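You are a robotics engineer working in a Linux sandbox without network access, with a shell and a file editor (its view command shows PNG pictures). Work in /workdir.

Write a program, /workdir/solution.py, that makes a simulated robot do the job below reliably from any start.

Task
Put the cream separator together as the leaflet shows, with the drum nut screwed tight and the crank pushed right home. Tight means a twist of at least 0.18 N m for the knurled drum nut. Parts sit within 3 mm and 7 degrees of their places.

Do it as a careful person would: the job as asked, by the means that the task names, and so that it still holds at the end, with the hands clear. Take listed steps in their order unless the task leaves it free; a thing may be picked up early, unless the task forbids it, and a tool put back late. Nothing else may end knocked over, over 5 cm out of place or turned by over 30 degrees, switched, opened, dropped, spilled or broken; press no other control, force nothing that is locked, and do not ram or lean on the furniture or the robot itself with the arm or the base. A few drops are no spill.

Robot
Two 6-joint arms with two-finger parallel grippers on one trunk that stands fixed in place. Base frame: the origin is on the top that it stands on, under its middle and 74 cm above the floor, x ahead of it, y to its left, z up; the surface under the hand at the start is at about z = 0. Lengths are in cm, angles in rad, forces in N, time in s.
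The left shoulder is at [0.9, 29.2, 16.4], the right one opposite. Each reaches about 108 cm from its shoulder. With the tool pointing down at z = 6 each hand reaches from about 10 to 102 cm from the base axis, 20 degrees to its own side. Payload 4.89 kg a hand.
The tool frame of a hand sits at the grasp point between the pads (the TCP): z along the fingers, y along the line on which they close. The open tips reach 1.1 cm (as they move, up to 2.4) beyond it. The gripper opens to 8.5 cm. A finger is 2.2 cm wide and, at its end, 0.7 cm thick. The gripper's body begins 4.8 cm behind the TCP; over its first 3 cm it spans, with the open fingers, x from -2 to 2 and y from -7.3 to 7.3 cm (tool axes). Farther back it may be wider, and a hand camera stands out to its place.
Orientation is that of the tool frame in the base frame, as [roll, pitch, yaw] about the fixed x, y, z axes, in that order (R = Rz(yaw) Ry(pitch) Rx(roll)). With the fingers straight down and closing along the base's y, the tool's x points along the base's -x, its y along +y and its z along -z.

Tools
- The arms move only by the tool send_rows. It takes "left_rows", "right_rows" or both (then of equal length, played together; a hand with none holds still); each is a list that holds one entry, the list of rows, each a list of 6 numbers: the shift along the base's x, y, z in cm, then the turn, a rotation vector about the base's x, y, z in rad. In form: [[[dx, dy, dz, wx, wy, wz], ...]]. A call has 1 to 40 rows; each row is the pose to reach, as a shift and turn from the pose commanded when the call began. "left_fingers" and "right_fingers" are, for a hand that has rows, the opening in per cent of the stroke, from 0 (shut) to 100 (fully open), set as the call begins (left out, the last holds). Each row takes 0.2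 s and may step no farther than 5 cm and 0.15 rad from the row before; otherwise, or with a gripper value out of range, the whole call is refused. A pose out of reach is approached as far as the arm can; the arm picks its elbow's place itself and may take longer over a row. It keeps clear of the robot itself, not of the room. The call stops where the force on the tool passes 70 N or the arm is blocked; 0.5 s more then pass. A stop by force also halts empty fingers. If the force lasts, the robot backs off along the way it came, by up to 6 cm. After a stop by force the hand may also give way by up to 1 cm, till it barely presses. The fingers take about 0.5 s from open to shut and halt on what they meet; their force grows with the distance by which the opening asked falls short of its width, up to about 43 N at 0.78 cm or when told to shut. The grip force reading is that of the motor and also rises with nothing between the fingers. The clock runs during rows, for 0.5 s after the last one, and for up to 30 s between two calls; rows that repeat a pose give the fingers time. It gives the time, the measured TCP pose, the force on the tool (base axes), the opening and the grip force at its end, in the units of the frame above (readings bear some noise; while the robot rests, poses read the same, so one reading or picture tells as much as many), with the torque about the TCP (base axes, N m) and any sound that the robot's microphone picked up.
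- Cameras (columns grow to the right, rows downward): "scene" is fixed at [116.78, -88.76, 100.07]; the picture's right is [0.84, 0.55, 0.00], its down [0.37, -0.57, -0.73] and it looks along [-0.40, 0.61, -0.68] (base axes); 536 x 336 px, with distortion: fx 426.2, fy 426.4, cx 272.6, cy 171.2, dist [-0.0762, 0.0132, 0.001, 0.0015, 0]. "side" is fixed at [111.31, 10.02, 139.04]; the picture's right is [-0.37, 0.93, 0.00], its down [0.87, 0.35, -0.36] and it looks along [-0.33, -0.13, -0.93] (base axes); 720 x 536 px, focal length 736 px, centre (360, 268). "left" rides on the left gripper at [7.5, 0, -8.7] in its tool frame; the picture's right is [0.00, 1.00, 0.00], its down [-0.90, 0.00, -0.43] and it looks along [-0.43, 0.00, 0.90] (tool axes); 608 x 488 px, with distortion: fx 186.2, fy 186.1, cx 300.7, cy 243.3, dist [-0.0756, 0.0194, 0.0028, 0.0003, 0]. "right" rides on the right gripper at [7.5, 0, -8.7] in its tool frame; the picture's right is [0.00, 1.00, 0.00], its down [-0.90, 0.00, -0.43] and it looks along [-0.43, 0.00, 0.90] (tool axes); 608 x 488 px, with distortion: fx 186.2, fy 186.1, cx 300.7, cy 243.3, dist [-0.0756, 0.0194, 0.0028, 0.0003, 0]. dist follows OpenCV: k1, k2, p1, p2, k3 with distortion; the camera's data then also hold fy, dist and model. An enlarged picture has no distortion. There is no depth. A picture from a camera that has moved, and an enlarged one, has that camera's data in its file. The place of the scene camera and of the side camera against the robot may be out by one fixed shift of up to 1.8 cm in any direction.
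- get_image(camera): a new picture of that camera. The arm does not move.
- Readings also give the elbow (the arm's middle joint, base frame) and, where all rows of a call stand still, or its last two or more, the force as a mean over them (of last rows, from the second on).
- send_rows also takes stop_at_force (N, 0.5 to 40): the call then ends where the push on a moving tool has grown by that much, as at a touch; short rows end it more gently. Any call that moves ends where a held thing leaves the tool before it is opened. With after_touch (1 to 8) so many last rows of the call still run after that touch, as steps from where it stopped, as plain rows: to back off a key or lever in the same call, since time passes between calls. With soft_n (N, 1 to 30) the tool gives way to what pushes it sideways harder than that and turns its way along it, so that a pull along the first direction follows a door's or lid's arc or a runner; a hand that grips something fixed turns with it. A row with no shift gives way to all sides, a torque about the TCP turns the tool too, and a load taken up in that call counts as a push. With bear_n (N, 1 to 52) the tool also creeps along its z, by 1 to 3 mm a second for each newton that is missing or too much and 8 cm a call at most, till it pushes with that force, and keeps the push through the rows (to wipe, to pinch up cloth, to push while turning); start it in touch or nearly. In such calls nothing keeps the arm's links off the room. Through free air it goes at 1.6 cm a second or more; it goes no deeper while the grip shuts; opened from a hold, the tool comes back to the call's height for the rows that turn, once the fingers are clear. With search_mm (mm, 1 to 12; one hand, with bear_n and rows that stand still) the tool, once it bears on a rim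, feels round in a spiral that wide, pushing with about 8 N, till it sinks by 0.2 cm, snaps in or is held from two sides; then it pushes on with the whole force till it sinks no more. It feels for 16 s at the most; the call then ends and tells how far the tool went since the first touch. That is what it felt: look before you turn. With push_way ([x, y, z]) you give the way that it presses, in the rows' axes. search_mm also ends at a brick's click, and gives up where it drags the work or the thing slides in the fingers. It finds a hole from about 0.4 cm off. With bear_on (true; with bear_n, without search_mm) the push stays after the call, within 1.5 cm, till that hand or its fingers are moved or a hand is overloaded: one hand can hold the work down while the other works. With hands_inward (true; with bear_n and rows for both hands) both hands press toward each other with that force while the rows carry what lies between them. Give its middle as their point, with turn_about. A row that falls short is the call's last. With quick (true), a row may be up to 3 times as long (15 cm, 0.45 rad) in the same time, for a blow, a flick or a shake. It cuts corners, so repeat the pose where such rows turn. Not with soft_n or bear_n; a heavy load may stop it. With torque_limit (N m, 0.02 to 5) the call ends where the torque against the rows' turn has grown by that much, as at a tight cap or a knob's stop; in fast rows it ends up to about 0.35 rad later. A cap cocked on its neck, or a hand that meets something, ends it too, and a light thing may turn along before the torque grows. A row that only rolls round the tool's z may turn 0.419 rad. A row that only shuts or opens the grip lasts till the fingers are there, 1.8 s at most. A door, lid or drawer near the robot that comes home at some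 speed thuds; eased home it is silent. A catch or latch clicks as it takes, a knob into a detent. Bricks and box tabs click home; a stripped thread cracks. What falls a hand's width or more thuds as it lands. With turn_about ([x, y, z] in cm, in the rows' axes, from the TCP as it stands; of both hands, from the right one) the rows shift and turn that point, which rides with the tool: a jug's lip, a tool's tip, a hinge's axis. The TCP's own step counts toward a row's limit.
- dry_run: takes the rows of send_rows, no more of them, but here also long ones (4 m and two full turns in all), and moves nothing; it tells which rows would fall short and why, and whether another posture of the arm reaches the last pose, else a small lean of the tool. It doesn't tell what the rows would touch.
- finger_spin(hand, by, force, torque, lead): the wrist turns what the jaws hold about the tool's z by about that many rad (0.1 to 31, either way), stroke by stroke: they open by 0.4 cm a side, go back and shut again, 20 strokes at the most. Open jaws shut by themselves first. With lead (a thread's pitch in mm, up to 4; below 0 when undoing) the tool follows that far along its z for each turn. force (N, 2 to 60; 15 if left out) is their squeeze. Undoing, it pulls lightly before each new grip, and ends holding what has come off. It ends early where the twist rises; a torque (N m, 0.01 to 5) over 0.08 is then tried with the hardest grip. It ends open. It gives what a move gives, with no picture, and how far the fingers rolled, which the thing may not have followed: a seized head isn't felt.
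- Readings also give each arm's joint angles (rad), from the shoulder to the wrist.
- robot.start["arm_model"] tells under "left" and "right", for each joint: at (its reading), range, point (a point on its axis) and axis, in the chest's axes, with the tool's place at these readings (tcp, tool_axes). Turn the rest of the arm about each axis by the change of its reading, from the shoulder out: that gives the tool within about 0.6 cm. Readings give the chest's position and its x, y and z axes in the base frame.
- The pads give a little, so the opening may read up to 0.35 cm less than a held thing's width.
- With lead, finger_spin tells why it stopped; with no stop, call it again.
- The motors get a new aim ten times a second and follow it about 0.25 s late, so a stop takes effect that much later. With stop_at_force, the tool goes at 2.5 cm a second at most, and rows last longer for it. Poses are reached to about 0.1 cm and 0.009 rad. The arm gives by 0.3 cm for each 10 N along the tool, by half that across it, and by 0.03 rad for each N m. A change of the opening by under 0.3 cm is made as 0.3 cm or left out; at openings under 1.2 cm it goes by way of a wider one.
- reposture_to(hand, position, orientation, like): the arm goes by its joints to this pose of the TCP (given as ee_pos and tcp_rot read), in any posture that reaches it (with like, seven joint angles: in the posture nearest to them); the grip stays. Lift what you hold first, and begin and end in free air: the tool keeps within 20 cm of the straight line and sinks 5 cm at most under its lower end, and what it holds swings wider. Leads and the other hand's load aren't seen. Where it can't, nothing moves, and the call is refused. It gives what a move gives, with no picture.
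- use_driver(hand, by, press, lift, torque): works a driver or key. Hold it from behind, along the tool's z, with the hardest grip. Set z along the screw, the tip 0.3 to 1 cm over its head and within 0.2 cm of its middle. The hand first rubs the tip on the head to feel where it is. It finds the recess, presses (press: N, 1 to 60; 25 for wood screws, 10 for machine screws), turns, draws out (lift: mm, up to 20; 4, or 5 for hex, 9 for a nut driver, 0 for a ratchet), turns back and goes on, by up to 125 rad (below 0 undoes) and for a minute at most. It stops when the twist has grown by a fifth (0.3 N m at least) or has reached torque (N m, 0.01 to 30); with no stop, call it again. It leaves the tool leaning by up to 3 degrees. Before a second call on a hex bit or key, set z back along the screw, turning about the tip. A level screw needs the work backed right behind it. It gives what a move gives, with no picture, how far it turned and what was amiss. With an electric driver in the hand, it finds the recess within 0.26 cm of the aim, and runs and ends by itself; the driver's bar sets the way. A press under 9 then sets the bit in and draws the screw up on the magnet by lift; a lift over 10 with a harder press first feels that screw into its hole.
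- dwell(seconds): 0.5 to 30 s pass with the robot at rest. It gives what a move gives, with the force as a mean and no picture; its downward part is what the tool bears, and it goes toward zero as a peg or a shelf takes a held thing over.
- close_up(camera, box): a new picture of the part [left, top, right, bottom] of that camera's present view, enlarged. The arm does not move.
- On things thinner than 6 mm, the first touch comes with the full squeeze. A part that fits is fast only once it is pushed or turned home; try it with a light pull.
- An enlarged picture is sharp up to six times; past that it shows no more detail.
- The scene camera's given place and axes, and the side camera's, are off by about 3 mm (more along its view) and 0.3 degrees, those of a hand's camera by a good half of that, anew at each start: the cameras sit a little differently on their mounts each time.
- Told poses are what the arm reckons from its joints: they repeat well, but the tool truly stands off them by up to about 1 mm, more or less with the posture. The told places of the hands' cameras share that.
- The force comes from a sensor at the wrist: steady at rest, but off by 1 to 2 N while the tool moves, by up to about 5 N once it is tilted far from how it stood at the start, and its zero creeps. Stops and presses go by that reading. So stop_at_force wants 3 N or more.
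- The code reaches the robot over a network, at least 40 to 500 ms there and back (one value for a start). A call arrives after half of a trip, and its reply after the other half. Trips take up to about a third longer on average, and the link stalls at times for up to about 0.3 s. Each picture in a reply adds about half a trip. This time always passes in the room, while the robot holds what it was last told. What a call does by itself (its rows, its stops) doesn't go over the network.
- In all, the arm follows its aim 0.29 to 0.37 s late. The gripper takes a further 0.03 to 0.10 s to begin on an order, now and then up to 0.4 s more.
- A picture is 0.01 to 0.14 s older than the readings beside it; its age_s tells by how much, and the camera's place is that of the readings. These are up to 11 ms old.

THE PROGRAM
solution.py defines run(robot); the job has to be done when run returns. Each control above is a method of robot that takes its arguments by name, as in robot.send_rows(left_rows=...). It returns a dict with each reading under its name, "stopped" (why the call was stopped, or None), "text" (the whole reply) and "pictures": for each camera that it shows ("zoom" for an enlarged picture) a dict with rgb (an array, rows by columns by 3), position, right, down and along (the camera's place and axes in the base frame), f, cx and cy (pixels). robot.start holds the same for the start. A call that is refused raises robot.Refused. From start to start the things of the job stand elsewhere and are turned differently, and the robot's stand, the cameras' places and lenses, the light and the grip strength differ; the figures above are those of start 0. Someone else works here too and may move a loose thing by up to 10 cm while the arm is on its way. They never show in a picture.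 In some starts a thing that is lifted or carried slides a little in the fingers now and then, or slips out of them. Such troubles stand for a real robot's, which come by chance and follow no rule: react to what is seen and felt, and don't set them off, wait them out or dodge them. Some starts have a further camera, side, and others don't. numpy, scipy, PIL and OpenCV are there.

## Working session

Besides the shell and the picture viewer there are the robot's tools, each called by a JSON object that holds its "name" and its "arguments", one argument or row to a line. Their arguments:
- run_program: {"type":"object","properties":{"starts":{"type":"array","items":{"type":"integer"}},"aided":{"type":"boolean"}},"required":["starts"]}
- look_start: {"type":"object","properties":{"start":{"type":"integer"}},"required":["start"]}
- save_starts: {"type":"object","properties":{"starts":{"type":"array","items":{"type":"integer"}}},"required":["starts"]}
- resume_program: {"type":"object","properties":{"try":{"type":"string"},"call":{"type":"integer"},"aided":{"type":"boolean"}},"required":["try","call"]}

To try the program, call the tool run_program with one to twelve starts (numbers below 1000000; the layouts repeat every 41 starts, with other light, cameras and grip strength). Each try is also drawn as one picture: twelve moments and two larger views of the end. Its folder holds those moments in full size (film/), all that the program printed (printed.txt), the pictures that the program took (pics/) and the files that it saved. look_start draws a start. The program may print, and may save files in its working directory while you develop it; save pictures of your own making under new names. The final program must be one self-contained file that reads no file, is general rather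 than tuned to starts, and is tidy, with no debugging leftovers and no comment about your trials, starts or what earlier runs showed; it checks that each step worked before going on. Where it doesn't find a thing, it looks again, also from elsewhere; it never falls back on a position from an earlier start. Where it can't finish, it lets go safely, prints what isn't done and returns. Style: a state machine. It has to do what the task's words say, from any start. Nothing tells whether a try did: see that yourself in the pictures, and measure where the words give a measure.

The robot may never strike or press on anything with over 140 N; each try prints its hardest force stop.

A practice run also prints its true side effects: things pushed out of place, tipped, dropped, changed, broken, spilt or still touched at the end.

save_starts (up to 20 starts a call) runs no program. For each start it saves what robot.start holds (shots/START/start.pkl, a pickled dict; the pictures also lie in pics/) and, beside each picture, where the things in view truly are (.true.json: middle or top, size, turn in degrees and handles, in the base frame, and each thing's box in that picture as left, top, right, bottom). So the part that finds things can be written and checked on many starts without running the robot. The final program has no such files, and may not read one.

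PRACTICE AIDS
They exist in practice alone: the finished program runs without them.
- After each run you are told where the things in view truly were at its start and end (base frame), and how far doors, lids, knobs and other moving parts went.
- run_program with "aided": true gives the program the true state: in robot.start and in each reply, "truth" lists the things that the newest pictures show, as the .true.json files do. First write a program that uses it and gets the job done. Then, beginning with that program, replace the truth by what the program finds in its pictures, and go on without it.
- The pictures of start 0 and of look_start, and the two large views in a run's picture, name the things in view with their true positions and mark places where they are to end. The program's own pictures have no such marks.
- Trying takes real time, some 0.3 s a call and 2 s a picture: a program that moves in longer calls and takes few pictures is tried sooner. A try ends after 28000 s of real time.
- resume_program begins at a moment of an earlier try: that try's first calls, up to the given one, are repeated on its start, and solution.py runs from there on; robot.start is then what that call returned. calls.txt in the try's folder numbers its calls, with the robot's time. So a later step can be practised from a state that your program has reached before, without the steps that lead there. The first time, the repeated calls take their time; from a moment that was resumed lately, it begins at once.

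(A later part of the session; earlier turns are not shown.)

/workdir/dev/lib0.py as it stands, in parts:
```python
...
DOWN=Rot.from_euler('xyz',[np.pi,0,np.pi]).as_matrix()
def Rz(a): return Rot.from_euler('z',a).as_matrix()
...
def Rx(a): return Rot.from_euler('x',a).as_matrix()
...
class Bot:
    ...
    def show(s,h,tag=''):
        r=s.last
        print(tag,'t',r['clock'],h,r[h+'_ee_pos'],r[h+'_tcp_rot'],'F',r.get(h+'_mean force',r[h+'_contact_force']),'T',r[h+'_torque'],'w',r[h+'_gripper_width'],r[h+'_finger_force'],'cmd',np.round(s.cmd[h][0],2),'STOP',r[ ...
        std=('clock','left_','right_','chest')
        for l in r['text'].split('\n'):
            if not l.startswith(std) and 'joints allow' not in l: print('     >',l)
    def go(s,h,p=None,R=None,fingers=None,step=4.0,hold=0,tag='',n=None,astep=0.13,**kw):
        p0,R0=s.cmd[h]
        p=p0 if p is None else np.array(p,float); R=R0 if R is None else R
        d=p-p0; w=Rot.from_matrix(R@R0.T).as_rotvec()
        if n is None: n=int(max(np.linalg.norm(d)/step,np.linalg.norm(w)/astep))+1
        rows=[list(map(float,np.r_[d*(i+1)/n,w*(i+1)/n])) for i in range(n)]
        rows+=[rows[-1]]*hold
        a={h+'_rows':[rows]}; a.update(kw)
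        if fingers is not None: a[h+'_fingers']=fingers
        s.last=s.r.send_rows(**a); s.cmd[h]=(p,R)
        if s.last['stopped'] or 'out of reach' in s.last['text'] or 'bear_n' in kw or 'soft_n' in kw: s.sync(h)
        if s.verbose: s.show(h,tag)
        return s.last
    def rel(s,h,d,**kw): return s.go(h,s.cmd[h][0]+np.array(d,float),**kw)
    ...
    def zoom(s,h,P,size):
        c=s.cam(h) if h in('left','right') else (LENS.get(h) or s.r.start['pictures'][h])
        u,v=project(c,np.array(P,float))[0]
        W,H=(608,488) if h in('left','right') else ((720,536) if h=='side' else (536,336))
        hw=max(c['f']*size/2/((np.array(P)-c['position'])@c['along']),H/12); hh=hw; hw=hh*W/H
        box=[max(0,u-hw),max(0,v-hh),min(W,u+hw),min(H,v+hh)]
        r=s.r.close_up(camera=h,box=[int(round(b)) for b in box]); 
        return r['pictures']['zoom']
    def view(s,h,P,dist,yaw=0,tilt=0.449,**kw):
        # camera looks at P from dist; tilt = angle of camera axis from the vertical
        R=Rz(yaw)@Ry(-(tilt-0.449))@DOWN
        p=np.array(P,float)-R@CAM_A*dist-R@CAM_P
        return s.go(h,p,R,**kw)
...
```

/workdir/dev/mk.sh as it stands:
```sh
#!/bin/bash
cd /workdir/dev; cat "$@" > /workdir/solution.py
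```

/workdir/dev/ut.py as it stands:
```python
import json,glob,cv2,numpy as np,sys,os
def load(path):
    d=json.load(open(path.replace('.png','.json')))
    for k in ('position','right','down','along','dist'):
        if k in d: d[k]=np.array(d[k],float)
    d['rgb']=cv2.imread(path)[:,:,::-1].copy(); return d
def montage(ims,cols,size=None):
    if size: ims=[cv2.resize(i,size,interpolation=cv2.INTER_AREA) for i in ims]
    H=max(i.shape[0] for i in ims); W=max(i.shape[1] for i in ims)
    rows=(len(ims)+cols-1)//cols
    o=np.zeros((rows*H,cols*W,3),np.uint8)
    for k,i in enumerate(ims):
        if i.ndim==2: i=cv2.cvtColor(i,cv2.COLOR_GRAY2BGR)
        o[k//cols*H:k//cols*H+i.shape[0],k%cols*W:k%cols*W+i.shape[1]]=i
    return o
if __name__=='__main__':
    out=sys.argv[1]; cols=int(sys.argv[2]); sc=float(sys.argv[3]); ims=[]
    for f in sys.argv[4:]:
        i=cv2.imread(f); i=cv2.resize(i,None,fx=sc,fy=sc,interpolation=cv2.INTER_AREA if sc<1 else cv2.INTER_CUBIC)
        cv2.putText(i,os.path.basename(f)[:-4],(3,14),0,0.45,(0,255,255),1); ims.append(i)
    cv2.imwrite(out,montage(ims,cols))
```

```bash
cd /workdir; R=$(ls -d runs/* | tail -1); cat $R/printed.txt; python3 dev/ut.py pics/m.png 4 0.75 $R/pics/*zoom.png
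```

```text
 t 2.0 left [54.91, 30.05, 37.98] [-3.138, 0.002, -3.14] F [-0.5, -0.4, 0.3] T [0.07, -0.05, -0.01] w 8.5 0.0 cmd [55. 30. 38.] STOP None
 t 6.2 left [55.0, 10.84, 34.99] [3.137, 1.122, 1.564] F [-2.68, -0.02, 3.0] T [0.31, -0.05, 0.35] w 8.5 0.1 cmd [55.   10.91 34.99] STOP None
 t 10.1 right [55.0, -7.97, 30.01] [-3.138, 0.002, -1.571] F [0.13, 0.25, 0.06] T [0.03, -0.05, 0.01] w 8.5 0.1 cmd [55. -8. 30.] STOP None
 t 12.3 right [55.0, -7.98, 30.02] [-3.138, 0.002, -1.571] F [-0.19, -0.21, 0.17] T [-0.01, -0.05, 0.0] w 8.5 0.0 cmd [55. -8. 30.] STOP None
 t 15.1 right [55.0, -7.98, 30.02] [-3.138, 0.002, -1.571] F [-0.17, -0.23, 0.13] T [0.02, -0.03, 0.0] w 5.11 0.1 cmd [55. -8. 30.] STOP None
 t 17.8 right [55.0, -7.98, 30.02] [-3.138, 0.002, -1.571] F [-0.15, -0.23, 0.14] T [0.03, -0.05, 0.0] w 2.13 0.0 cmd [55. -8. 30.] STOP None
 t 20.5 right [55.0, -7.98, 30.02] [-3.138, 0.002, -1.571] F [-0.15, -0.24, 0.15] T [0.03, -0.05, 0.01] w 0.0 32.6 cmd [55. -8. 30.] STOP None
 t 25.0 right [54.99, -7.97, 29.99] [-3.142, 0.002, -3.14] F [-0.29, -0.05, 0.01] T [0.01, -0.04, 0.01] w 2.06 0.1 cmd [55. -8. 30.] STOP None
 t 28.8 right [49.96, -52.06, 25.0] [3.138, 0.004, -3.14] F [-0.2, 0.2, 0.0] T [-0.04, -0.02, 0.0] w 2.06 0.1 cmd [ 50. -52.  25.] STOP None
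 t 30.9 right [49.99, -51.99, 4.99] [3.14, 0.002, -3.14] F [0.0, -0.1, 0.2] T [0.0, 0.0, 0.03] w 2.06 0.1 cmd [ 50. -52.   5.] STOP None
 t 32.5 right [50.01, -51.97, 3.55] [-3.142, 0.002, -3.14] F [0.14, -0.07, -0.02] T [-0.03, -0.03, 0.01] w 8.5 0.0 cmd [ 50.  -52.    3.5] STOP None
touch t 37.1 right [50.0, -51.98, 1.07] [-3.142, 0.002, -3.14] F [0.1, -0.3, 0.8] T [0.02, -0.01, 0.01] w 8.5 0.0 cmd [ 50.   -51.98   1.07] STOP stopped in row 20 (right hand): the force on the tool changed by as much as was asked; the commanded pose now lies on the row's line, as far along as the tool got
     > stopped in row 20 (right hand): the force on the tool changed by as much as was asked; the commanded pose now lies on the row's line, as far along as the tool got
dwell t 38.3 right [50.0, -51.97, 1.07] [-3.142, 0.002, -3.14] F [-0.1, -0.15, 0.64] T [0.01, -0.04, 0.02] w 8.5 0.3 cmd [ 50.   -51.98   1.07] STOP None
zero t 39.8 right [50.0, -51.97, 1.07] [-3.142, 0.002, -3.14] F [-0.17, -0.11, 0.57] T [0.01, 0.01, 0.03] w 8.5 0.4 cmd [ 50.   -51.98   1.07] STOP None
up.1 t 41.2 right [49.99, -51.98, 1.17] [-3.142, 0.002, -3.14] F [-0.09, -0.08, -0.11] T [0.03, -0.01, 0.02] w 8.5 0.0 cmd [ 50.   -51.98   1.17] STOP None
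 t 42.8 right [50.02, -52.05, 3.48] [-3.142, 0.002, -3.14] F [-0.12, -0.07, -0.39] T [0.02, -0.02, 0.0] w 6.83 0.0 cmd [ 50.  -52.    3.5] STOP None
touch t 46.6 right [50.02, -52.05, 1.67] [-3.142, 0.002, -3.14] F [-0.1, -0.2, 0.9] T [0.01, -0.02, 0.02] w 6.83 0.1 cmd [ 50.02 -52.05   1.67] STOP stopped in row 15 (right hand): the force on the tool changed by as much as was asked; the commanded pose now lies on the row's line, as far along as the tool got
     > stopped in row 15 (right hand): the force on the tool changed by as much as was asked; the commanded pose now lies on the row's line, as far along as the tool got
dwell t 47.8 right [50.02, -52.05, 1.67] [-3.142, 0.002, -3.14] F [-0.2, 0.01, 0.41] T [0.02, -0.01, 0.02] w 6.83 0.0 cmd [ 50.02 -52.05   1.67] STOP None
zero t 49.2 right [50.02, -52.05, 1.67] [-3.142, 0.002, -3.14] F [-0.23, -0.01, 0.37] T [0.0, 0.0, 0.01] w 6.83 0.1 cmd [ 50.02 -52.05   1.67] STOP None
up.1 t 50.6 right [50.02, -52.04, 1.78] [-3.142, 0.002, -3.14] F [-0.08, -0.06, 0.22] T [0.02, 0.01, 0.01] w 6.83 0.2 cmd [ 50.02 -52.05   1.77] STOP None
 t 52.3 right [49.96, -51.96, 3.48] [-3.142, 0.002, -3.14] F [-0.28, -0.07, -0.01] T [0.03, -0.02, 0.0] w 5.11 0.2 cmd [ 50.  -52.    3.5] STOP None
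touch t 55.4 right [49.96, -51.95, 2.09] [-3.142, 0.002, -3.14] F [0.1, 0.1, 0.8] T [0.0, 0.01, 0.01] w 5.11 0.0 cmd [ 49.96 -51.95   2.09] STOP stopped in row 12 (right hand): the force on the tool changed by as much as was asked; the commanded pose now lies on the row's line, as far along as the tool got
     > stopped in row 12 (right hand): the force on the tool changed by as much as was asked; the commanded pose now lies on the row's line, as far along as the tool got
dwell t 56.7 right [49.96, -51.95, 2.09] [-3.142, 0.002, -3.14] F [-0.18, -0.02, 0.53] T [-0.02, -0.01, 0.01] w 5.11 0.0 cmd [ 49.96 -51.95   2.09] STOP None
zero t 58.1 right [49.96, -51.95, 2.09] [-3.142, 0.002, -3.14] F [-0.18, -0.07, 0.47] T [0.0, 0.02, 0.01] w 5.11 0.1 cmd [ 49.96 -51.95   2.09] STOP None
up.1 t 59.5 right [49.95, -51.95, 2.18] [-3.142, 0.002, -3.14] F [-0.23, 0.04, 0.17] T [0.01, -0.01, 0.01] w 5.11 0.0 cmd [ 49.96 -51.95   2.19] STOP None
 t 61.1 right [50.01, -52.0, 3.45] [-3.142, 0.002, -3.14] F [-0.3, 0.05, -0.21] T [0.03, -0.04, -0.01] w 3.85 0.1 cmd [ 50.  -52.    3.5] STOP None
touch t 64.0 right [50.05, -52.04, 2.27] [-3.142, 0.002, -3.14] F [-0.1, 0.0, 0.6] T [0.0, -0.05, 0.02] w 3.85 0.0 cmd [ 50.05 -52.04   2.27] STOP stopped in row 11 (right hand): the force on the tool changed by as much as was asked; the commanded pose now lies on the row's line, as far along as the tool got
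     > stopped in row 11 (right hand): the force on the tool changed by as much as was asked; the commanded pose now lies on the row's line, as far along as the tool got
dwell t 65.2 right [50.05, -52.04, 2.27] [-3.142, 0.002, -3.14] F [-0.24, -0.01, 0.42] T [-0.03, -0.06, 0.02] w 3.85 0.1 cmd [ 50.05 -52.04   2.27] STOP None
zero t 66.6 right [50.05, -52.04, 2.27] [-3.142, 0.002, -3.14] F [-0.29, -0.01, 0.41] T [-0.02, -0.04, 0.02] w 3.85 0.1 cmd [ 50.05 -52.04   2.27] STOP None
up.1 t 68.0 right [50.03, -52.02, 2.36] [-3.142, 0.002, -3.14] F [-0.35, -0.08, 0.28] T [0.0, -0.02, 0.01] w 3.85 0.1 cmd [ 50.05 -52.04   2.37] STOP None
 t 69.7 right [50.01, -52.01, 3.5] [-3.142, 0.002, -3.14] F [-0.07, -0.08, 0.0] T [0.01, 0.04, 0.0] w 2.52 0.1 cmd [ 50.  -52.    3.5] STOP None
touch t 72.4 right [50.02, -52.0, 2.39] [-3.142, 0.002, -3.14] F [-0.2, 0.0, 0.8] T [0.0, -0.02, 0.03] w 2.52 0.1 cmd [ 50.02 -52.     2.39] STOP stopped in row 10 (right hand): the force on the tool changed by as much as was asked; the commanded pose now lies on the row's line, as far along as the tool got
     > stopped in row 10 (right hand): the force on the tool changed by as much as was asked; the commanded pose now lies on the row's line, as far along as the tool got
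dwell t 73.6 right [50.01, -52.0, 2.39] [-3.142, 0.002, -3.14] F [-0.12, 0.1, 0.54] T [0.0, -0.02, 0.02] w 2.52 0.1 cmd [ 50.02 -52.     2.39] STOP None
zero t 75.0 right [50.01, -52.0, 2.39] [-3.142, 0.002, -3.14] F [-0.13, 0.09, 0.52] T [-0.02, -0.01, 0.02] w 2.52 0.0 cmd [ 50.02 -52.     2.39] STOP None
up.1 t 76.4 right [50.01, -52.01, 2.48] [-3.142, 0.002, -3.14] F [-0.21, -0.06, 0.17] T [0.02, -0.03, 0.02] w 2.52 0.0 cmd [ 50.02 -52.     2.49] STOP None
 t 78.1 right [49.91, -51.95, 3.49] [-3.142, 0.004, -3.14] F [-0.34, 0.02, -0.11] T [0.01, -0.04, 0.01] w 1.23 0.0 cmd [ 50.  -52.    3.5] STOP None
touch t 80.7 right [49.95, -51.97, 2.42] [-3.142, 0.002, -3.14] F [0.2, -0.2, 0.6] T [0.03, 0.0, 0.02] w 1.23 0.0 cmd [ 49.95 -51.97   2.42] STOP stopped in row 10 (right hand): the force on the tool changed by as much as was asked; the commanded pose now lies on the row's line, as far along as the tool got
     > stopped in row 10 (right hand): the force on the tool changed by as much as was asked; the commanded pose now lies on the row's line, as far along as the tool got
dwell t 81.9 right [49.94, -51.97, 2.42] [-3.142, 0.004, -3.14] F [0.07, -0.23, 0.35] T [0.05, 0.02, 0.02] w 1.23 0.1 cmd [ 49.95 -51.97   2.42] STOP None
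zero t 83.5 right [49.94, -51.97, 2.42] [-3.142, 0.002, -3.14] F [-0.03, -0.23, 0.28] T [0.04, 0.0, 0.02] w 1.23 0.0 cmd [ 49.95 -51.97   2.42] STOP None
up.1 t 84.9 right [49.93, -52.01, 2.53] [-3.142, 0.004, -3.14] F [-0.05, -0.23, 0.05] T [0.05, -0.02, 0.01] w 1.23 0.1 cmd [ 49.95 -51.97   2.52] STOP None
 t 86.6 right [49.96, -52.07, 3.5] [-3.142, 0.004, -3.14] F [0.02, -0.26, -0.11] T [0.05, 0.02, -0.01] w 0.0 30.9 cmd [ 50.  -52.    3.5] STOP None
touch t 89.2 right [49.98, -52.06, 2.39] [-3.142, 0.002, -3.14] F [0.0, -0.3, 0.6] T [0.02, -0.04, 0.02] w 0.0 30.5 cmd [ 49.98 -52.06   2.39] STOP stopped in row 10 (right hand): the force on the tool changed by as much as was asked; the commanded pose now lies on the row's line, as far along as the tool got
     > stopped in row 10 (right hand): the force on the tool changed by as much as was asked; the commanded pose now lies on the row's line, as far along as the tool got
dwell t 90.5 right [49.97, -52.05, 2.39] [-3.142, 0.004, -3.14] F [-0.16, -0.22, 0.35] T [0.04, -0.04, 0.02] w 0.0 30.9 cmd [ 49.98 -52.06   2.39] STOP None
zero t 91.9 right [49.97, -52.05, 2.39] [-3.142, 0.004, -3.14] F [-0.24, -0.17, 0.33] T [0.03, -0.03, 0.02] w 0.0 31.1 cmd [ 49.98 -52.06   2.39] STOP None
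up.1 t 93.3 right [49.97, -52.04, 2.49] [-3.142, 0.004, -3.14] F [0.02, -0.23, 0.17] T [0.03, 0.0, 0.01] w 0.0 31.0 cmd [ 49.98 -52.06   2.49] STOP None
 t 94.6 right [50.01, -51.94, 10.01] [-3.14, 0.004, -3.14] F [-0.2, 0.1, -0.3] T [-0.02, -0.03, -0.01] w 8.5 0.0 cmd [ 50. -52.  10.] STOP None
fast touch t 99.3 right [50.04, -51.98, 1.07] [-3.142, 0.0, -3.14] F [-0.2, -0.4, 1.0] T [0.06, -0.02, 0.0] w 8.5 0.4 cmd [ 50.04 -51.98   1.07] STOP stopped in row 10 (right hand): the force on the tool changed by as much as was asked; the commanded pose now lies on the row's line, as far along as the tool got
     > stopped in row 10 (right hand): the force on the tool changed by as much as was asked; the commanded pose now lies on the row's line, as far along as the tool got
 t 100.7 right [49.94, -51.98, 9.99] [-3.14, 0.0, -3.14] F [-0.1, -0.2, -0.1] T [0.02, -0.01, 0.01] w 8.5 0.0 cmd [ 50. -52.  10.] STOP None
80.13635659217834
```

View /workdir/pics/m.png

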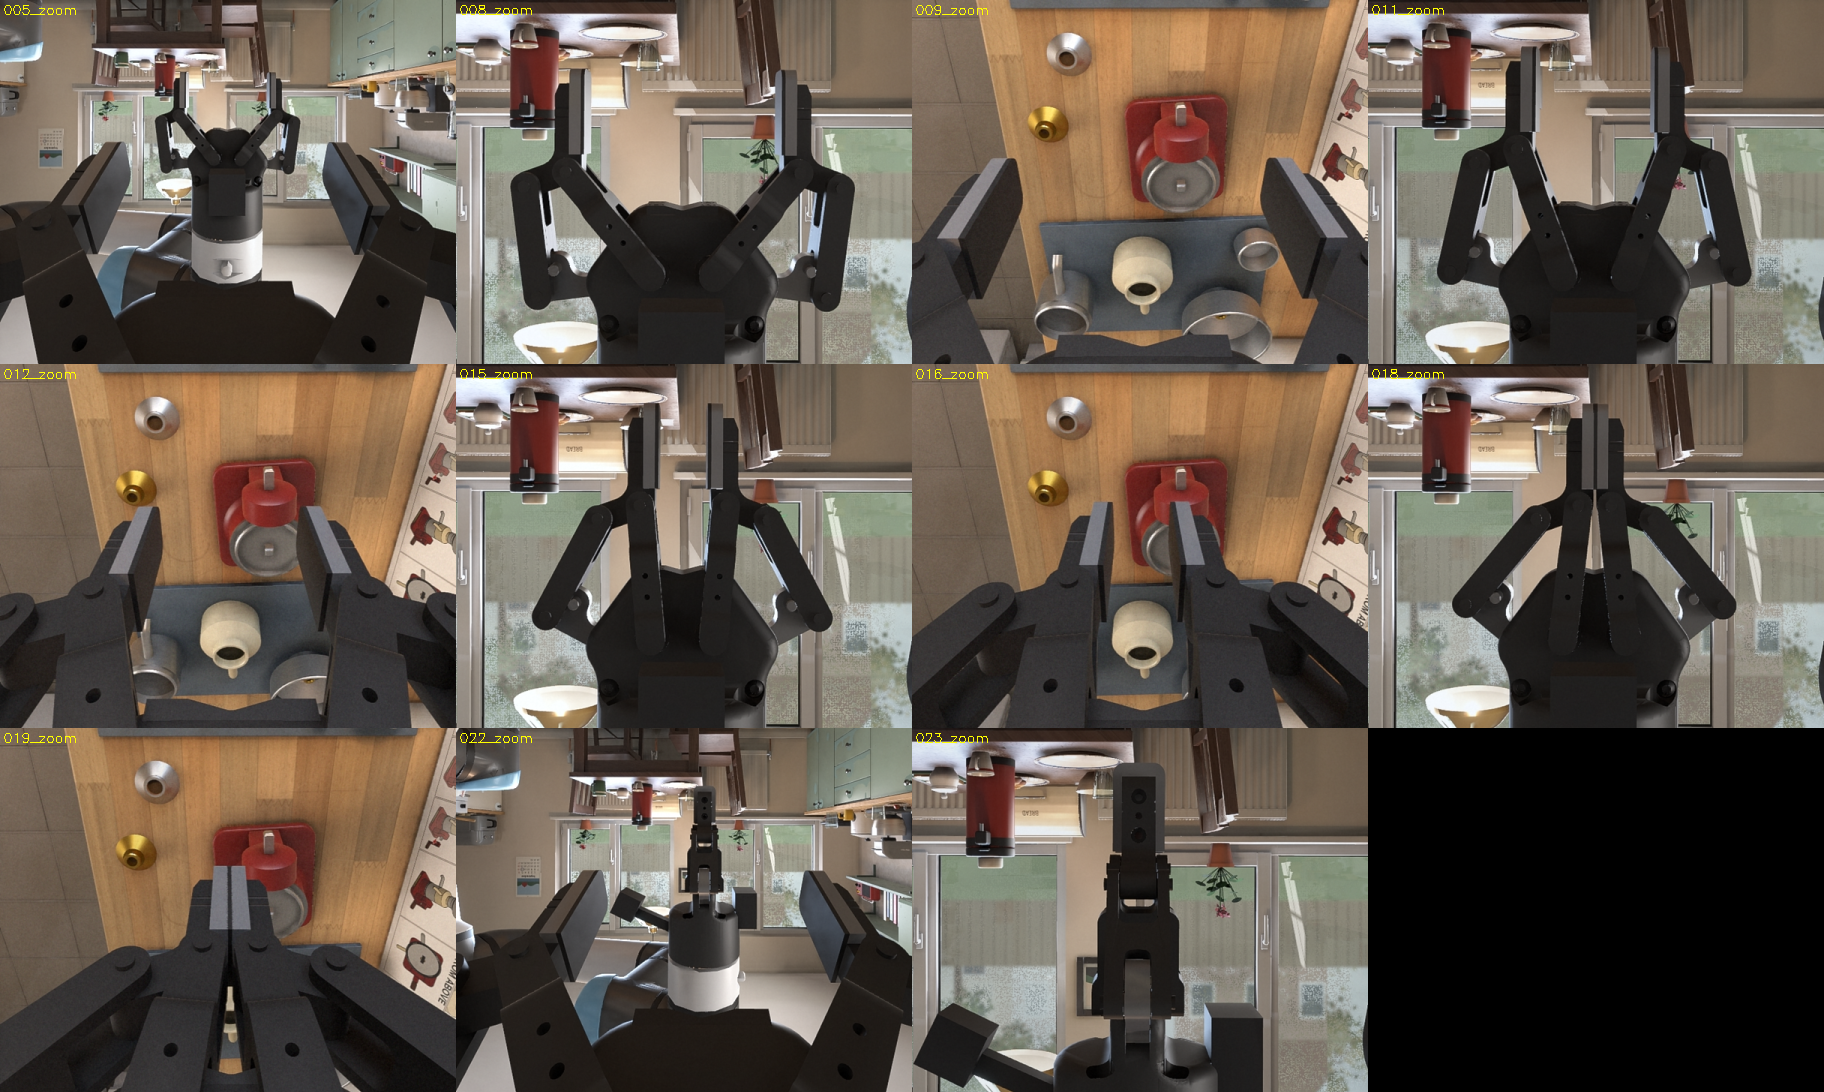

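```bash
cd /workdir/dev; python3 - <<'E'
s=open('lib0.py').read()
s=s.replace("'STOP',r['stopped'])","'STOP' if r['stopped'] else '')").replace("and 'joints allow' not in l: print('     >',l)","and 'joints allow' not in l and 'changed by as much as was asked' not in l: print('     >',l[:300])")
s=s.replace("if s.verbose: s.show(h,tag)","if tag or s.last['stopped'] or 'out of reach' in s.last['text']: s.show(h,tag)")
s+='''
def ext(w): return -3.3+np.sqrt(5.72**2-(w/2-0.6)**2)
def pc(w): return float(np.clip(w/8.5*100,0,100))
'''
open('lib0.py','w').write(s)
E
cat > e3.py <<'E'
def run(robot):
    b=Bot(robot); t0=time.time()
    b.go('right',[50,-40,30])
    for yaw,tilt in ((0,0.1),(0,0.7)):
        b.view('left',[55,31,4],42,yaw,tilt,hold=2)
        b.zoom('left',[46,33,4],24); b.zoom('left',[61,31,4],24)
    b.go('left',[55,30,38])
    b.view('left',[55,-8,28],20,-np.pi/2,np.pi/2,hold=2)
    parts=[('bottom',29.4,-34.7,8.0,1.2,0,3,12,5),('seal',39.4,-30.2,1.3,6.1,5.9,1.5,7,0),('dist',39.4,-21.8,3.9,1.65,0,2,6,1.5),('disc',56.2,-30.2,1.3,5.2,0,1.5,6,0),
       ('disc2',60.8,-42.4,0.85,5.2,0,1.5,6,0),('brass',66.8,5.6,1.6,2.0,0,2,6,0),('hood',39.4,-13.4,6.3,3,0,2,8,2.5),('float',47.5,-27.5,2.1,1.0,0,2,6,0),('stopper',47.8,-21.8,7.2,3.4,0,2,9,3)]
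    for name,x,y,tip,w,wc,op,size,drop in parts:
        z=tip-ext(w)
        b.go('right',[x,y,22],DOWN,fingers=pc(w+op)); b.go('right',[x,y,z+3]); b.go('right',[x,y,z],step=1,stop_at_force=4)
        b.go('right',fingers=pc(wc),hold=4,tag=name+' grip'); p=b.cmd['right'][0].copy()
        b.go('right',[x,y,22],hold=2,tag='lifted')
        b.zoom('right',[x,y,22-ext(w)-drop],size+1)
        if name=='brass': b.go('right',[60,-12,22])
        b.go('right',[55,-8,28+ext(w)+drop],Rz(np.pi/2)@DOWN,hold=2); b.zoom('left',[55,-8,28],size)
        R=Rx(0.9)@Rz(np.pi/2)@DOWN
        b.go('right',np.array([55,-8,28])-R[:,2]*(ext(w)+drop),R,hold=2); b.zoom('left',[55,-8,28],size)
        if name=='brass': b.go('right',[60,-12,22],DOWN)
        b.go('right',[x,y,22],DOWN); b.go('right',p+[0,0,3]); b.go('right',p+[0,0,0.05],step=1,stop_at_force=4,tag='put')
        b.go('right',fingers=pc(w+op),hold=3); b.go('right',[x,y,22])
    print(time.time()-t0)
E
./mk.sh lib0.py e3.py
```

```text
(no output)
```

{"name": "run_program", "arguments": {
  "starts": [0],
  "aided": true
}}

```text
start 0: the program crashed; ended at 50 s after 30 calls; force stops 0; side effects: none; picture: runs/007_start0/film.png
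truly, at the start (base frame, cm): separator stand middle [50.5, 7.9, 5.2], turned -86.0 degrees; drum bottom middle [29.4, -34.7, 4.9], turned 5.0 degrees; drum seal middle [39.4, -30.2, 1.9], turned 90.0 degrees; milk distributor middle [39.4, -21.8, 3.1], turned 90.0 degrees; cone disc middle [69.4, -41.7, 1.3], turned -25.0 degrees; cone disc middle [64.6, -30.2, 2.5], turned 90.0 degrees; cone disc middle [64.6, -21.8, 2.5], turned 90.0 degrees; cone disc middle [63.3, -3.6, 0.8], turned 178.0 degrees; cone disc middle [60.8, -42.4, 1.6], turned 70.0 degrees; cone disc middle [56.2, -30.2, 2.5], turned 90.0 degrees; cone disc middle [56.2, -21.8, 2.5], turned 90.0 degrees; brass cone middle [66.8, 5.6, 1.1], turned 143.0 degrees; drum hood middle [39.4, -13.4, 4.0], turned 90.0 degrees; milk float middle [47.5, -27.5, 1.8], turned -82.0 degrees; milk stopper middle [47.8, -21.8, 4.6], turned 90.0 degrees; separator crank middle [47.9, -13.5, 1.8], turned 90.0 degrees
truly, at the end (base frame, cm): separator stand middle [50.5, 7.9, 5.2], turned -86.0 degrees; drum bottom middle [21.6, -37.6, 4.9], turned -2.0 degrees; drum seal middle [39.6, -30.2, 1.9], turned 89.0 degrees; milk distributor middle [39.4, -21.8, 3.1], turned 90.0 degrees; cone disc middle [69.4, -41.7, 1.3], turned -25.0 degrees; cone disc middle [64.6, -30.2, 2.5], turned 90.0 degrees; cone disc middle [64.6, -21.8, 2.5], turned 90.0 degrees; cone disc middle [63.3, -3.6, 0.8], turned 178.0 degrees; cone disc middle [60.8, -42.4, 1.6], turned 70.0 degrees; cone disc middle [56.2, -30.2, 2.5], turned 90.0 degrees; cone disc middle [56.2, -21.8, 2.5], turned 90.0 degrees; brass cone middle [66.8, 5.6, 1.1], turned 143.0 degrees; drum hood middle [39.4, -13.4, 4.0], turned 90.0 degrees; milk float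 middle [47.5, -27.5, 1.8], turned -82.0 degrees; milk stopper middle [47.8, -21.8, 4.6], turned 90.0 degrees; separator crank middle [47.9, -13.5, 1.8], turned 90.0 degrees
bottom grip t 20.8 right [29.38, -34.68, 5.59] [-3.14, 0.0, 3.141] F [-0.05, 0.03, 0.25] T [-0.03, -0.01, 0.01] w 0.0 28.8 cmd [ 29.4  -34.7    5.58] 
lifted t 23.1 right [29.34, -34.69, 22.02] [-3.14, 0.0, 3.141] F [-0.68, -0.02, 0.15] T [0.01, -0.01, 0.0] w 0.0 29.0 cmd [ 29.4 -34.7  22. ] 
put t 37.8 right [29.4, -34.74, 5.63] [-3.14, 0.0, 3.142] F [-0.3, 0.0, 0.1] T [0.0, -0.03, 0.01] w 0.0 29.1 cmd [ 29.4  -34.7    5.63] 
 t 45.9 right [39.32, -30.19, 2.19] [-3.141, 0.0, -3.142] F [0.6, -0.1, 1.1] T [-0.02, -0.01, 0.03] w 7.66 0.1 cmd [ 39.32 -30.19   2.19] STOP
seal grip t 48.3 right [39.47, -30.23, 2.69] [-3.141, 0.0, -3.142] F [-3.1, -0.48, 13.28] T [-0.04, 0.11, 0.0] w 6.05 19.6 cmd [ 39.32 -30.19   2.19] 
lifted t 49.6 right [39.41, -30.2, 9.21] [-3.141, -0.002, 3.14] F [-0.3, 0.1, -0.9] T [-0.02, -0.03, 0.0] w 5.95 0.0 cmd [ 39.41 -30.2    9.21] STOP
     > stopped in row 2 (right hand): the held thing left the tool; the commanded pose is now the measured one
Traceback (most recent call last):
  File "solution.py", line 79, in run
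    b.zoom('right',[x,y,22-ext(w)-drop],size+1)
    ~~~~~~^^^^^^^^^^^^^^^^^^^^^^^^^^^^^^^^^^^^^
  File "solution.py", line 53, in zoom
    r=s.r.close_up(camera=h,box=[int(round(b)) for b in box]);
Refused: 30874 is not a number from 0 to 488
```

```bash
cd /workdir; R=$(ls -d runs/* | tail -1); cat $R/printed.txt; F=($R/pics/*zoom.png); python3 dev/ut.py pics/m.png 3 1 ${F[@]:4:12};  python3 dev/ut.py pics/m2.png 3 1 ${F[@]:19:12}
```

```text
bottom grip t 20.8 right [29.38, -34.68, 5.59] [-3.14, 0.0, 3.141] F [-0.05, 0.03, 0.25] T [-0.03, -0.01, 0.01] w 0.0 28.8 cmd [ 29.4  -34.7    5.58] 
lifted t 23.1 right [29.34, -34.69, 22.02] [-3.14, 0.0, 3.141] F [-0.68, -0.02, 0.15] T [0.01, -0.01, 0.0] w 0.0 29.0 cmd [ 29.4 -34.7  22. ] 
put t 37.8 right [29.4, -34.74, 5.63] [-3.14, 0.0, 3.142] F [-0.3, 0.0, 0.1] T [0.0, -0.03, 0.01] w 0.0 29.1 cmd [ 29.4  -34.7    5.63] 
 t 45.9 right [39.32, -30.19, 2.19] [-3.141, 0.0, -3.142] F [0.6, -0.1, 1.1] T [-0.02, -0.01, 0.03] w 7.66 0.1 cmd [ 39.32 -30.19   2.19] STOP
seal grip t 48.3 right [39.47, -30.23, 2.69] [-3.141, 0.0, -3.142] F [-3.1, -0.48, 13.28] T [-0.04, 0.11, 0.0] w 6.05 19.6 cmd [ 39.32 -30.19   2.19] 
lifted t 49.6 right [39.41, -30.2, 9.21] [-3.141, -0.002, 3.14] F [-0.3, 0.1, -0.9] T [-0.02, -0.03, 0.0] w 5.95 0.0 cmd [ 39.41 -30.2    9.21] STOP
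     > stopped in row 2 (right hand): the held thing left the tool; the commanded pose is now the measured one
Traceback (most recent call last):
  File "solution.py", line 79, in run
    b.zoom('right',[x,y,22-ext(w)-drop],size+1)
    ~~~~~~^^^^^^^^^^^^^^^^^^^^^^^^^^^^^^^^^^^^^
  File "solution.py", line 53, in zoom
    r=s.r.close_up(camera=h,box=[int(round(b)) for b in box]);
Refused: 30874 is not a number from 0 to 488Traceback (most recent call last):
  File "/workdir/dev/ut.py", line 21, in <module>
    cv2.imwrite(out,montage(ims,cols))
                    ~~~~~~~^^^^^^^^^^
  File "/workdir/dev/ut.py", line 9, in montage
    H=max(i.shape[0] for i in ims); W=max(i.shape[1] for i in ims)
ValueError: max() iterable argument is empty
```

View /workdir/pics/m.png

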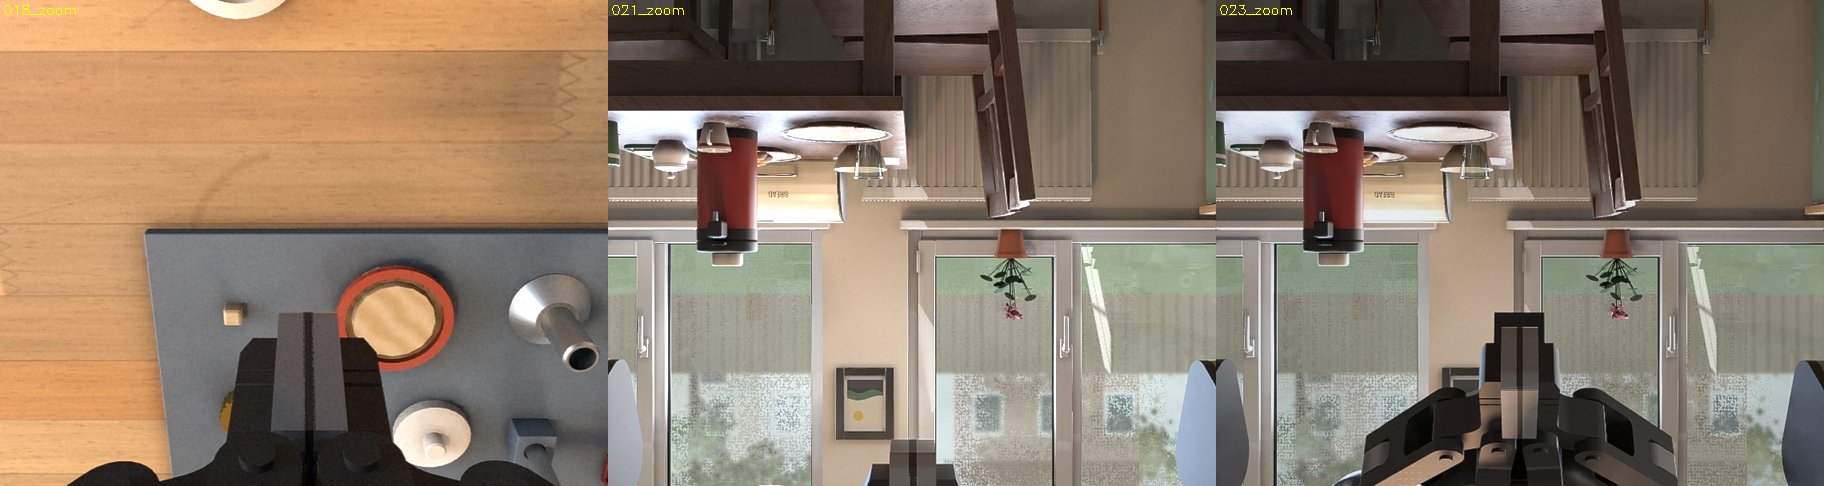

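```bash
cd /workdir/dev; cat >> lib0.py <<'E'
def truth(b,name,near=None):
    T=[t for t in b.last.get('truth',[]) if t['name']==name]
    if near is not None: T.sort(key=lambda t:np.hypot(t['centre'][0]-near[0],t['centre'][1]-near[1]))
    return T[0] if T else None
E
cat > e3.py <<'E'
def run(robot):
    b=Bot(robot); t0=time.time()
    b.go('right',[50,-40,30])
    b.go('left',[55,30,38])
    b.view('left',[55,-8,28],20,-np.pi/2,np.pi/2,hold=2)
    parts=[('drum bottom',29.4,-34.7,8.0,1.2,0,3,12,3),('drum seal',39.4,-30.2,1.5,6.1,5.7,1.5,7,0),('milk distributor',39.4,-21.8,3.9,1.65,0,2,6,1.0),('cone disc',56.2,-30.2,1.3,5.2,0,1.5,6,0),
       ('cone disc',60.8,-42.4,0.85,5.2,0,1.5,6,0),('brass cone',66.8,5.6,1.6,2.0,0,2,6,0.5),('drum hood',39.4,-13.4,6.3,3,0,2,8,2.5),('milk float',47.5,-27.5,2.1,1.0,0,2,6,0.3),('milk stopper',47.8,-21.8,7.2,3.4,0,2,9,3)]
    for name,x,y,tip,w,wc,op,size,drop in parts:
      try:
        z=tip+ext(w)
        b.go('right',[x,y,22],DOWN,fingers=pc(w+op)); b.go('right',[x,y,z+5]); 
        b.last=robot.get_image(camera='right'); t=truth(b,name,(x,y)); print(t); x,y=t['centre'][:2]; b.last=robot.dwell(seconds=0.5)
        b.go('right',[x,y,z+5]); b.go('right',[x,y,z],step=1,stop_at_force=4)
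        b.go('right',fingers=pc(wc),hold=4,tag=name+' grip'); p=b.cmd['right'][0].copy()
        b.go('right',[x,y,22],hold=2,tag='lifted')
        b.zoom('right',[x,y,22-ext(w)-drop],size+1)
        if name=='brass cone': b.go('right',[60,-12,22])
        b.go('right',[55,-8,28+ext(w)+drop],Rz(np.pi/2)@DOWN,hold=2); b.zoom('left',[55,-8,28],size)
        R=Rx(0.9)@Rz(np.pi/2)@DOWN
        b.go('right',np.array([55,-8,28])-R[:,2]*(ext(w)+drop),R,hold=2); b.zoom('left',[55,-8,28],size)
        if name=='brass cone': b.go('right',[60,-12,22],DOWN)
        b.go('right',[x,y,22],DOWN); b.go('right',p+[0,0,3]); b.go('right',p+[0,0,0.05],step=1,stop_at_force=4,tag='put')
        b.go('right',fingers=pc(w+op),hold=3); b.go('right',[x,y,22])
      except robot.Refused as e: print('refused',e); b.rel('right',[0,0,10])
    print(time.time()-t0)
E
./mk.sh lib0.py e3.py
```

```text
(no output)
```

{"name": "run_program", "arguments": {
  "starts": [0],
  "aided": true
}}

```text
start 0: the program ran to its end; ended at 284 s after 167 calls; force stops 8, the hardest at 108 N; side effects: none; picture: runs/008_start0/film.png
truly, at the start (base frame, cm): separator stand middle [50.5, 7.9, 5.2], turned -86.0 degrees; drum bottom middle [29.4, -34.7, 4.9], turned 5.0 degrees; drum seal middle [39.4, -30.2, 1.9], turned 90.0 degrees; milk distributor middle [39.4, -21.8, 3.1], turned 90.0 degrees; cone disc middle [69.4, -41.7, 1.3], turned -25.0 degrees; cone disc middle [64.6, -30.2, 2.5], turned 90.0 degrees; cone disc middle [64.6, -21.8, 2.5], turned 90.0 degrees; cone disc middle [63.3, -3.6, 0.8], turned 178.0 degrees; cone disc middle [60.8, -42.4, 1.6], turned 70.0 degrees; cone disc middle [56.2, -30.2, 2.5], turned 90.0 degrees; cone disc middle [56.2,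 -21.8, 2.5], turned 90.0 degrees; brass cone middle [66.8, 5.6, 1.1], turned 143.0 degrees; drum hood middle [39.4, -13.4, 4.0], turned 90.0 degrees; milk float middle [47.5, -27.5, 1.8], turned -82.0 degrees; milk stopper middle [47.8, -21.8, 4.6], turned 90.0 degrees; separator crank middle [47.9, -13.5, 1.8], turned 90.0 degrees
truly, at the end (base frame, cm): separator stand middle [50.5, 7.9, 5.2], turned -86.0 degrees; drum bottom middle [26.8, -25.4, 4.9], turned -14.0 degrees; drum seal middle [39.3, -30.2, 1.9], turned 90.0 degrees; milk distributor middle [39.4, -22.6, 3.1], turned 86.0 degrees; cone disc middle [69.4, -41.7, 1.3], turned -25.0 degrees; cone disc middle [64.6, -30.2, 2.5], turned 90.0 degrees; cone disc middle [64.6, -21.8, 2.5], turned 90.0 degrees; cone disc middle [63.3, -3.6, 0.8], turned 178.0 degrees; cone disc middle [60.8, -42.4, 1.6], turned 70.0 degrees; cone disc middle [56.2, -30.3, 2.5], turned 90.0 degrees; cone disc middle [56.2, -21.8, 2.5], turned 90.0 degrees; brass cone middle [66.8, 5.6, 1.1], turned 143.0 degrees; drum hood middle [39.4, -13.4, 4.0], turned 90.0 degrees; milk float middle [47.5, -27.5, 1.8], turned -82.0 degrees; milk stopper middle [47.8, -21.5, 4.6], turned 90.0 degrees; separator crank middle [47.9, -13.5, 1.8], turned 90.0 degrees
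.5] T [0.14, -0.05, 0.07] w 0.0 34.3 cmd [53.61 -4.44 22.64] STOP
     > stops so far: 7, the hardest at 100 N
     > stopped in row 6 (left hand): the force on the tool passed its limit at 94 N (the readings are from after the stop) (hand on the other arm); the commanded pose is now the measured one
put t 219.3 right [53.59, -4.45, 22.58] [3.124, 0.038, -3.077] F [-3.7, -3.0, 0.5] T [0.12, -0.06, 0.09] w 0.0 34.7 cmd [53.59 -4.45 22.58] STOP
     > stops so far: 7, the hardest at 100 N
 t 223.3 right [47.22, -9.05, 22.59] [-3.122, -0.019, 3.058] F [6.7, 4.1, 3.0] T [-0.19, 0.32, -0.28] w 5.04 2.5 cmd [47.22 -9.05 22.59] STOP
     > stops so far: 8, the hardest at 108 N
     > stopped in row 5 (left hand): the force on the tool passed its limit at 108 N (the readings are from after the stop) (hand on the other arm); the commanded pose is now the measured one
{'name': 'milk float', 'centre': [47.5, -27.5, 1.8], 'size': [4.4, 4.3, 2.0], 'yaw': -82.0, 'tilt': 0, 'foot_top_z': [0.8, 2.8]}
 t 232.0 right [48.22, -27.08, 6.35] [3.114, 0.038, -3.077] F [0.1, -0.5, 1.2] T [0.08, 0.04, 0.03] w 2.97 0.2 cmd [ 48.22 -27.08   6.35] STOP
     > stops so far: 8, the hardest at 108 N
milk float grip t 234.1 right [48.22, -27.08, 6.35] [3.116, 0.038, -3.077] F [0.15, -0.29, 0.42] T [0.05, 0.04, 0.02] w 0.0 34.3 cmd [ 48.22 -27.08   6.35] 
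     > stops so far: 8, the hardest at 108 N
lifted t 236.1 right [47.39, -27.48, 22.04] [3.116, 0.038, -3.077] F [-0.29, -0.36, 0.68] T [0.04, 0.01, 0.01] w 0.0 34.9 cmd [ 47.5 -27.5  22. ] 
     > stops so far: 8, the hardest at 108 N
put t 250.8 right [48.18, -27.06, 6.44] [-3.138, 0.0, -3.136] F [-0.2, -0.3, 0.5] T [0.04, -0.03, 0.04] w 0.0 35.0 cmd [ 48.22 -27.08   6.4 ] 
     > stops so far: 8, the hardest at 108 N
{'name': 'milk stopper', 'centre': [47.9, -21.4, 4.6], 'size': [3.4, 1.2, 7.5], 'yaw': 91.0, 'tilt': 7, 'foot_top_z': [0.6, 8.5]}
milk stopper grip t 264.1 right [47.85, -21.39, 9.59] [-3.136, 0.002, -3.136] F [-0.16, -0.02, 0.8] T [-0.03, -0.03, 0.02] w 3.43 42.5 cmd [ 47.9  -21.4    9.51] 
     > stops so far: 8, the hardest at 108 N
lifted t 266.1 right [47.83, -21.4, 22.02] [-3.136, 0.002, -3.136] F [-0.4, -0.3, 0.43] T [0.08, 0.0, 0.0] w 3.43 42.5 cmd [ 47.9 -21.4  22. ] 
     > stops so far: 8, the hardest at 108 N
put t 280.6 right [47.82, -21.35, 9.59] [3.142, 0.0, -3.14] F [0.3, 0.2, 0.4] T [-0.02, 0.06, 0.03] w 3.43 42.5 cmd [ 47.9  -21.4    9.56] 
     > stops so far: 8, the hardest at 108 N
285.7678451538086
```

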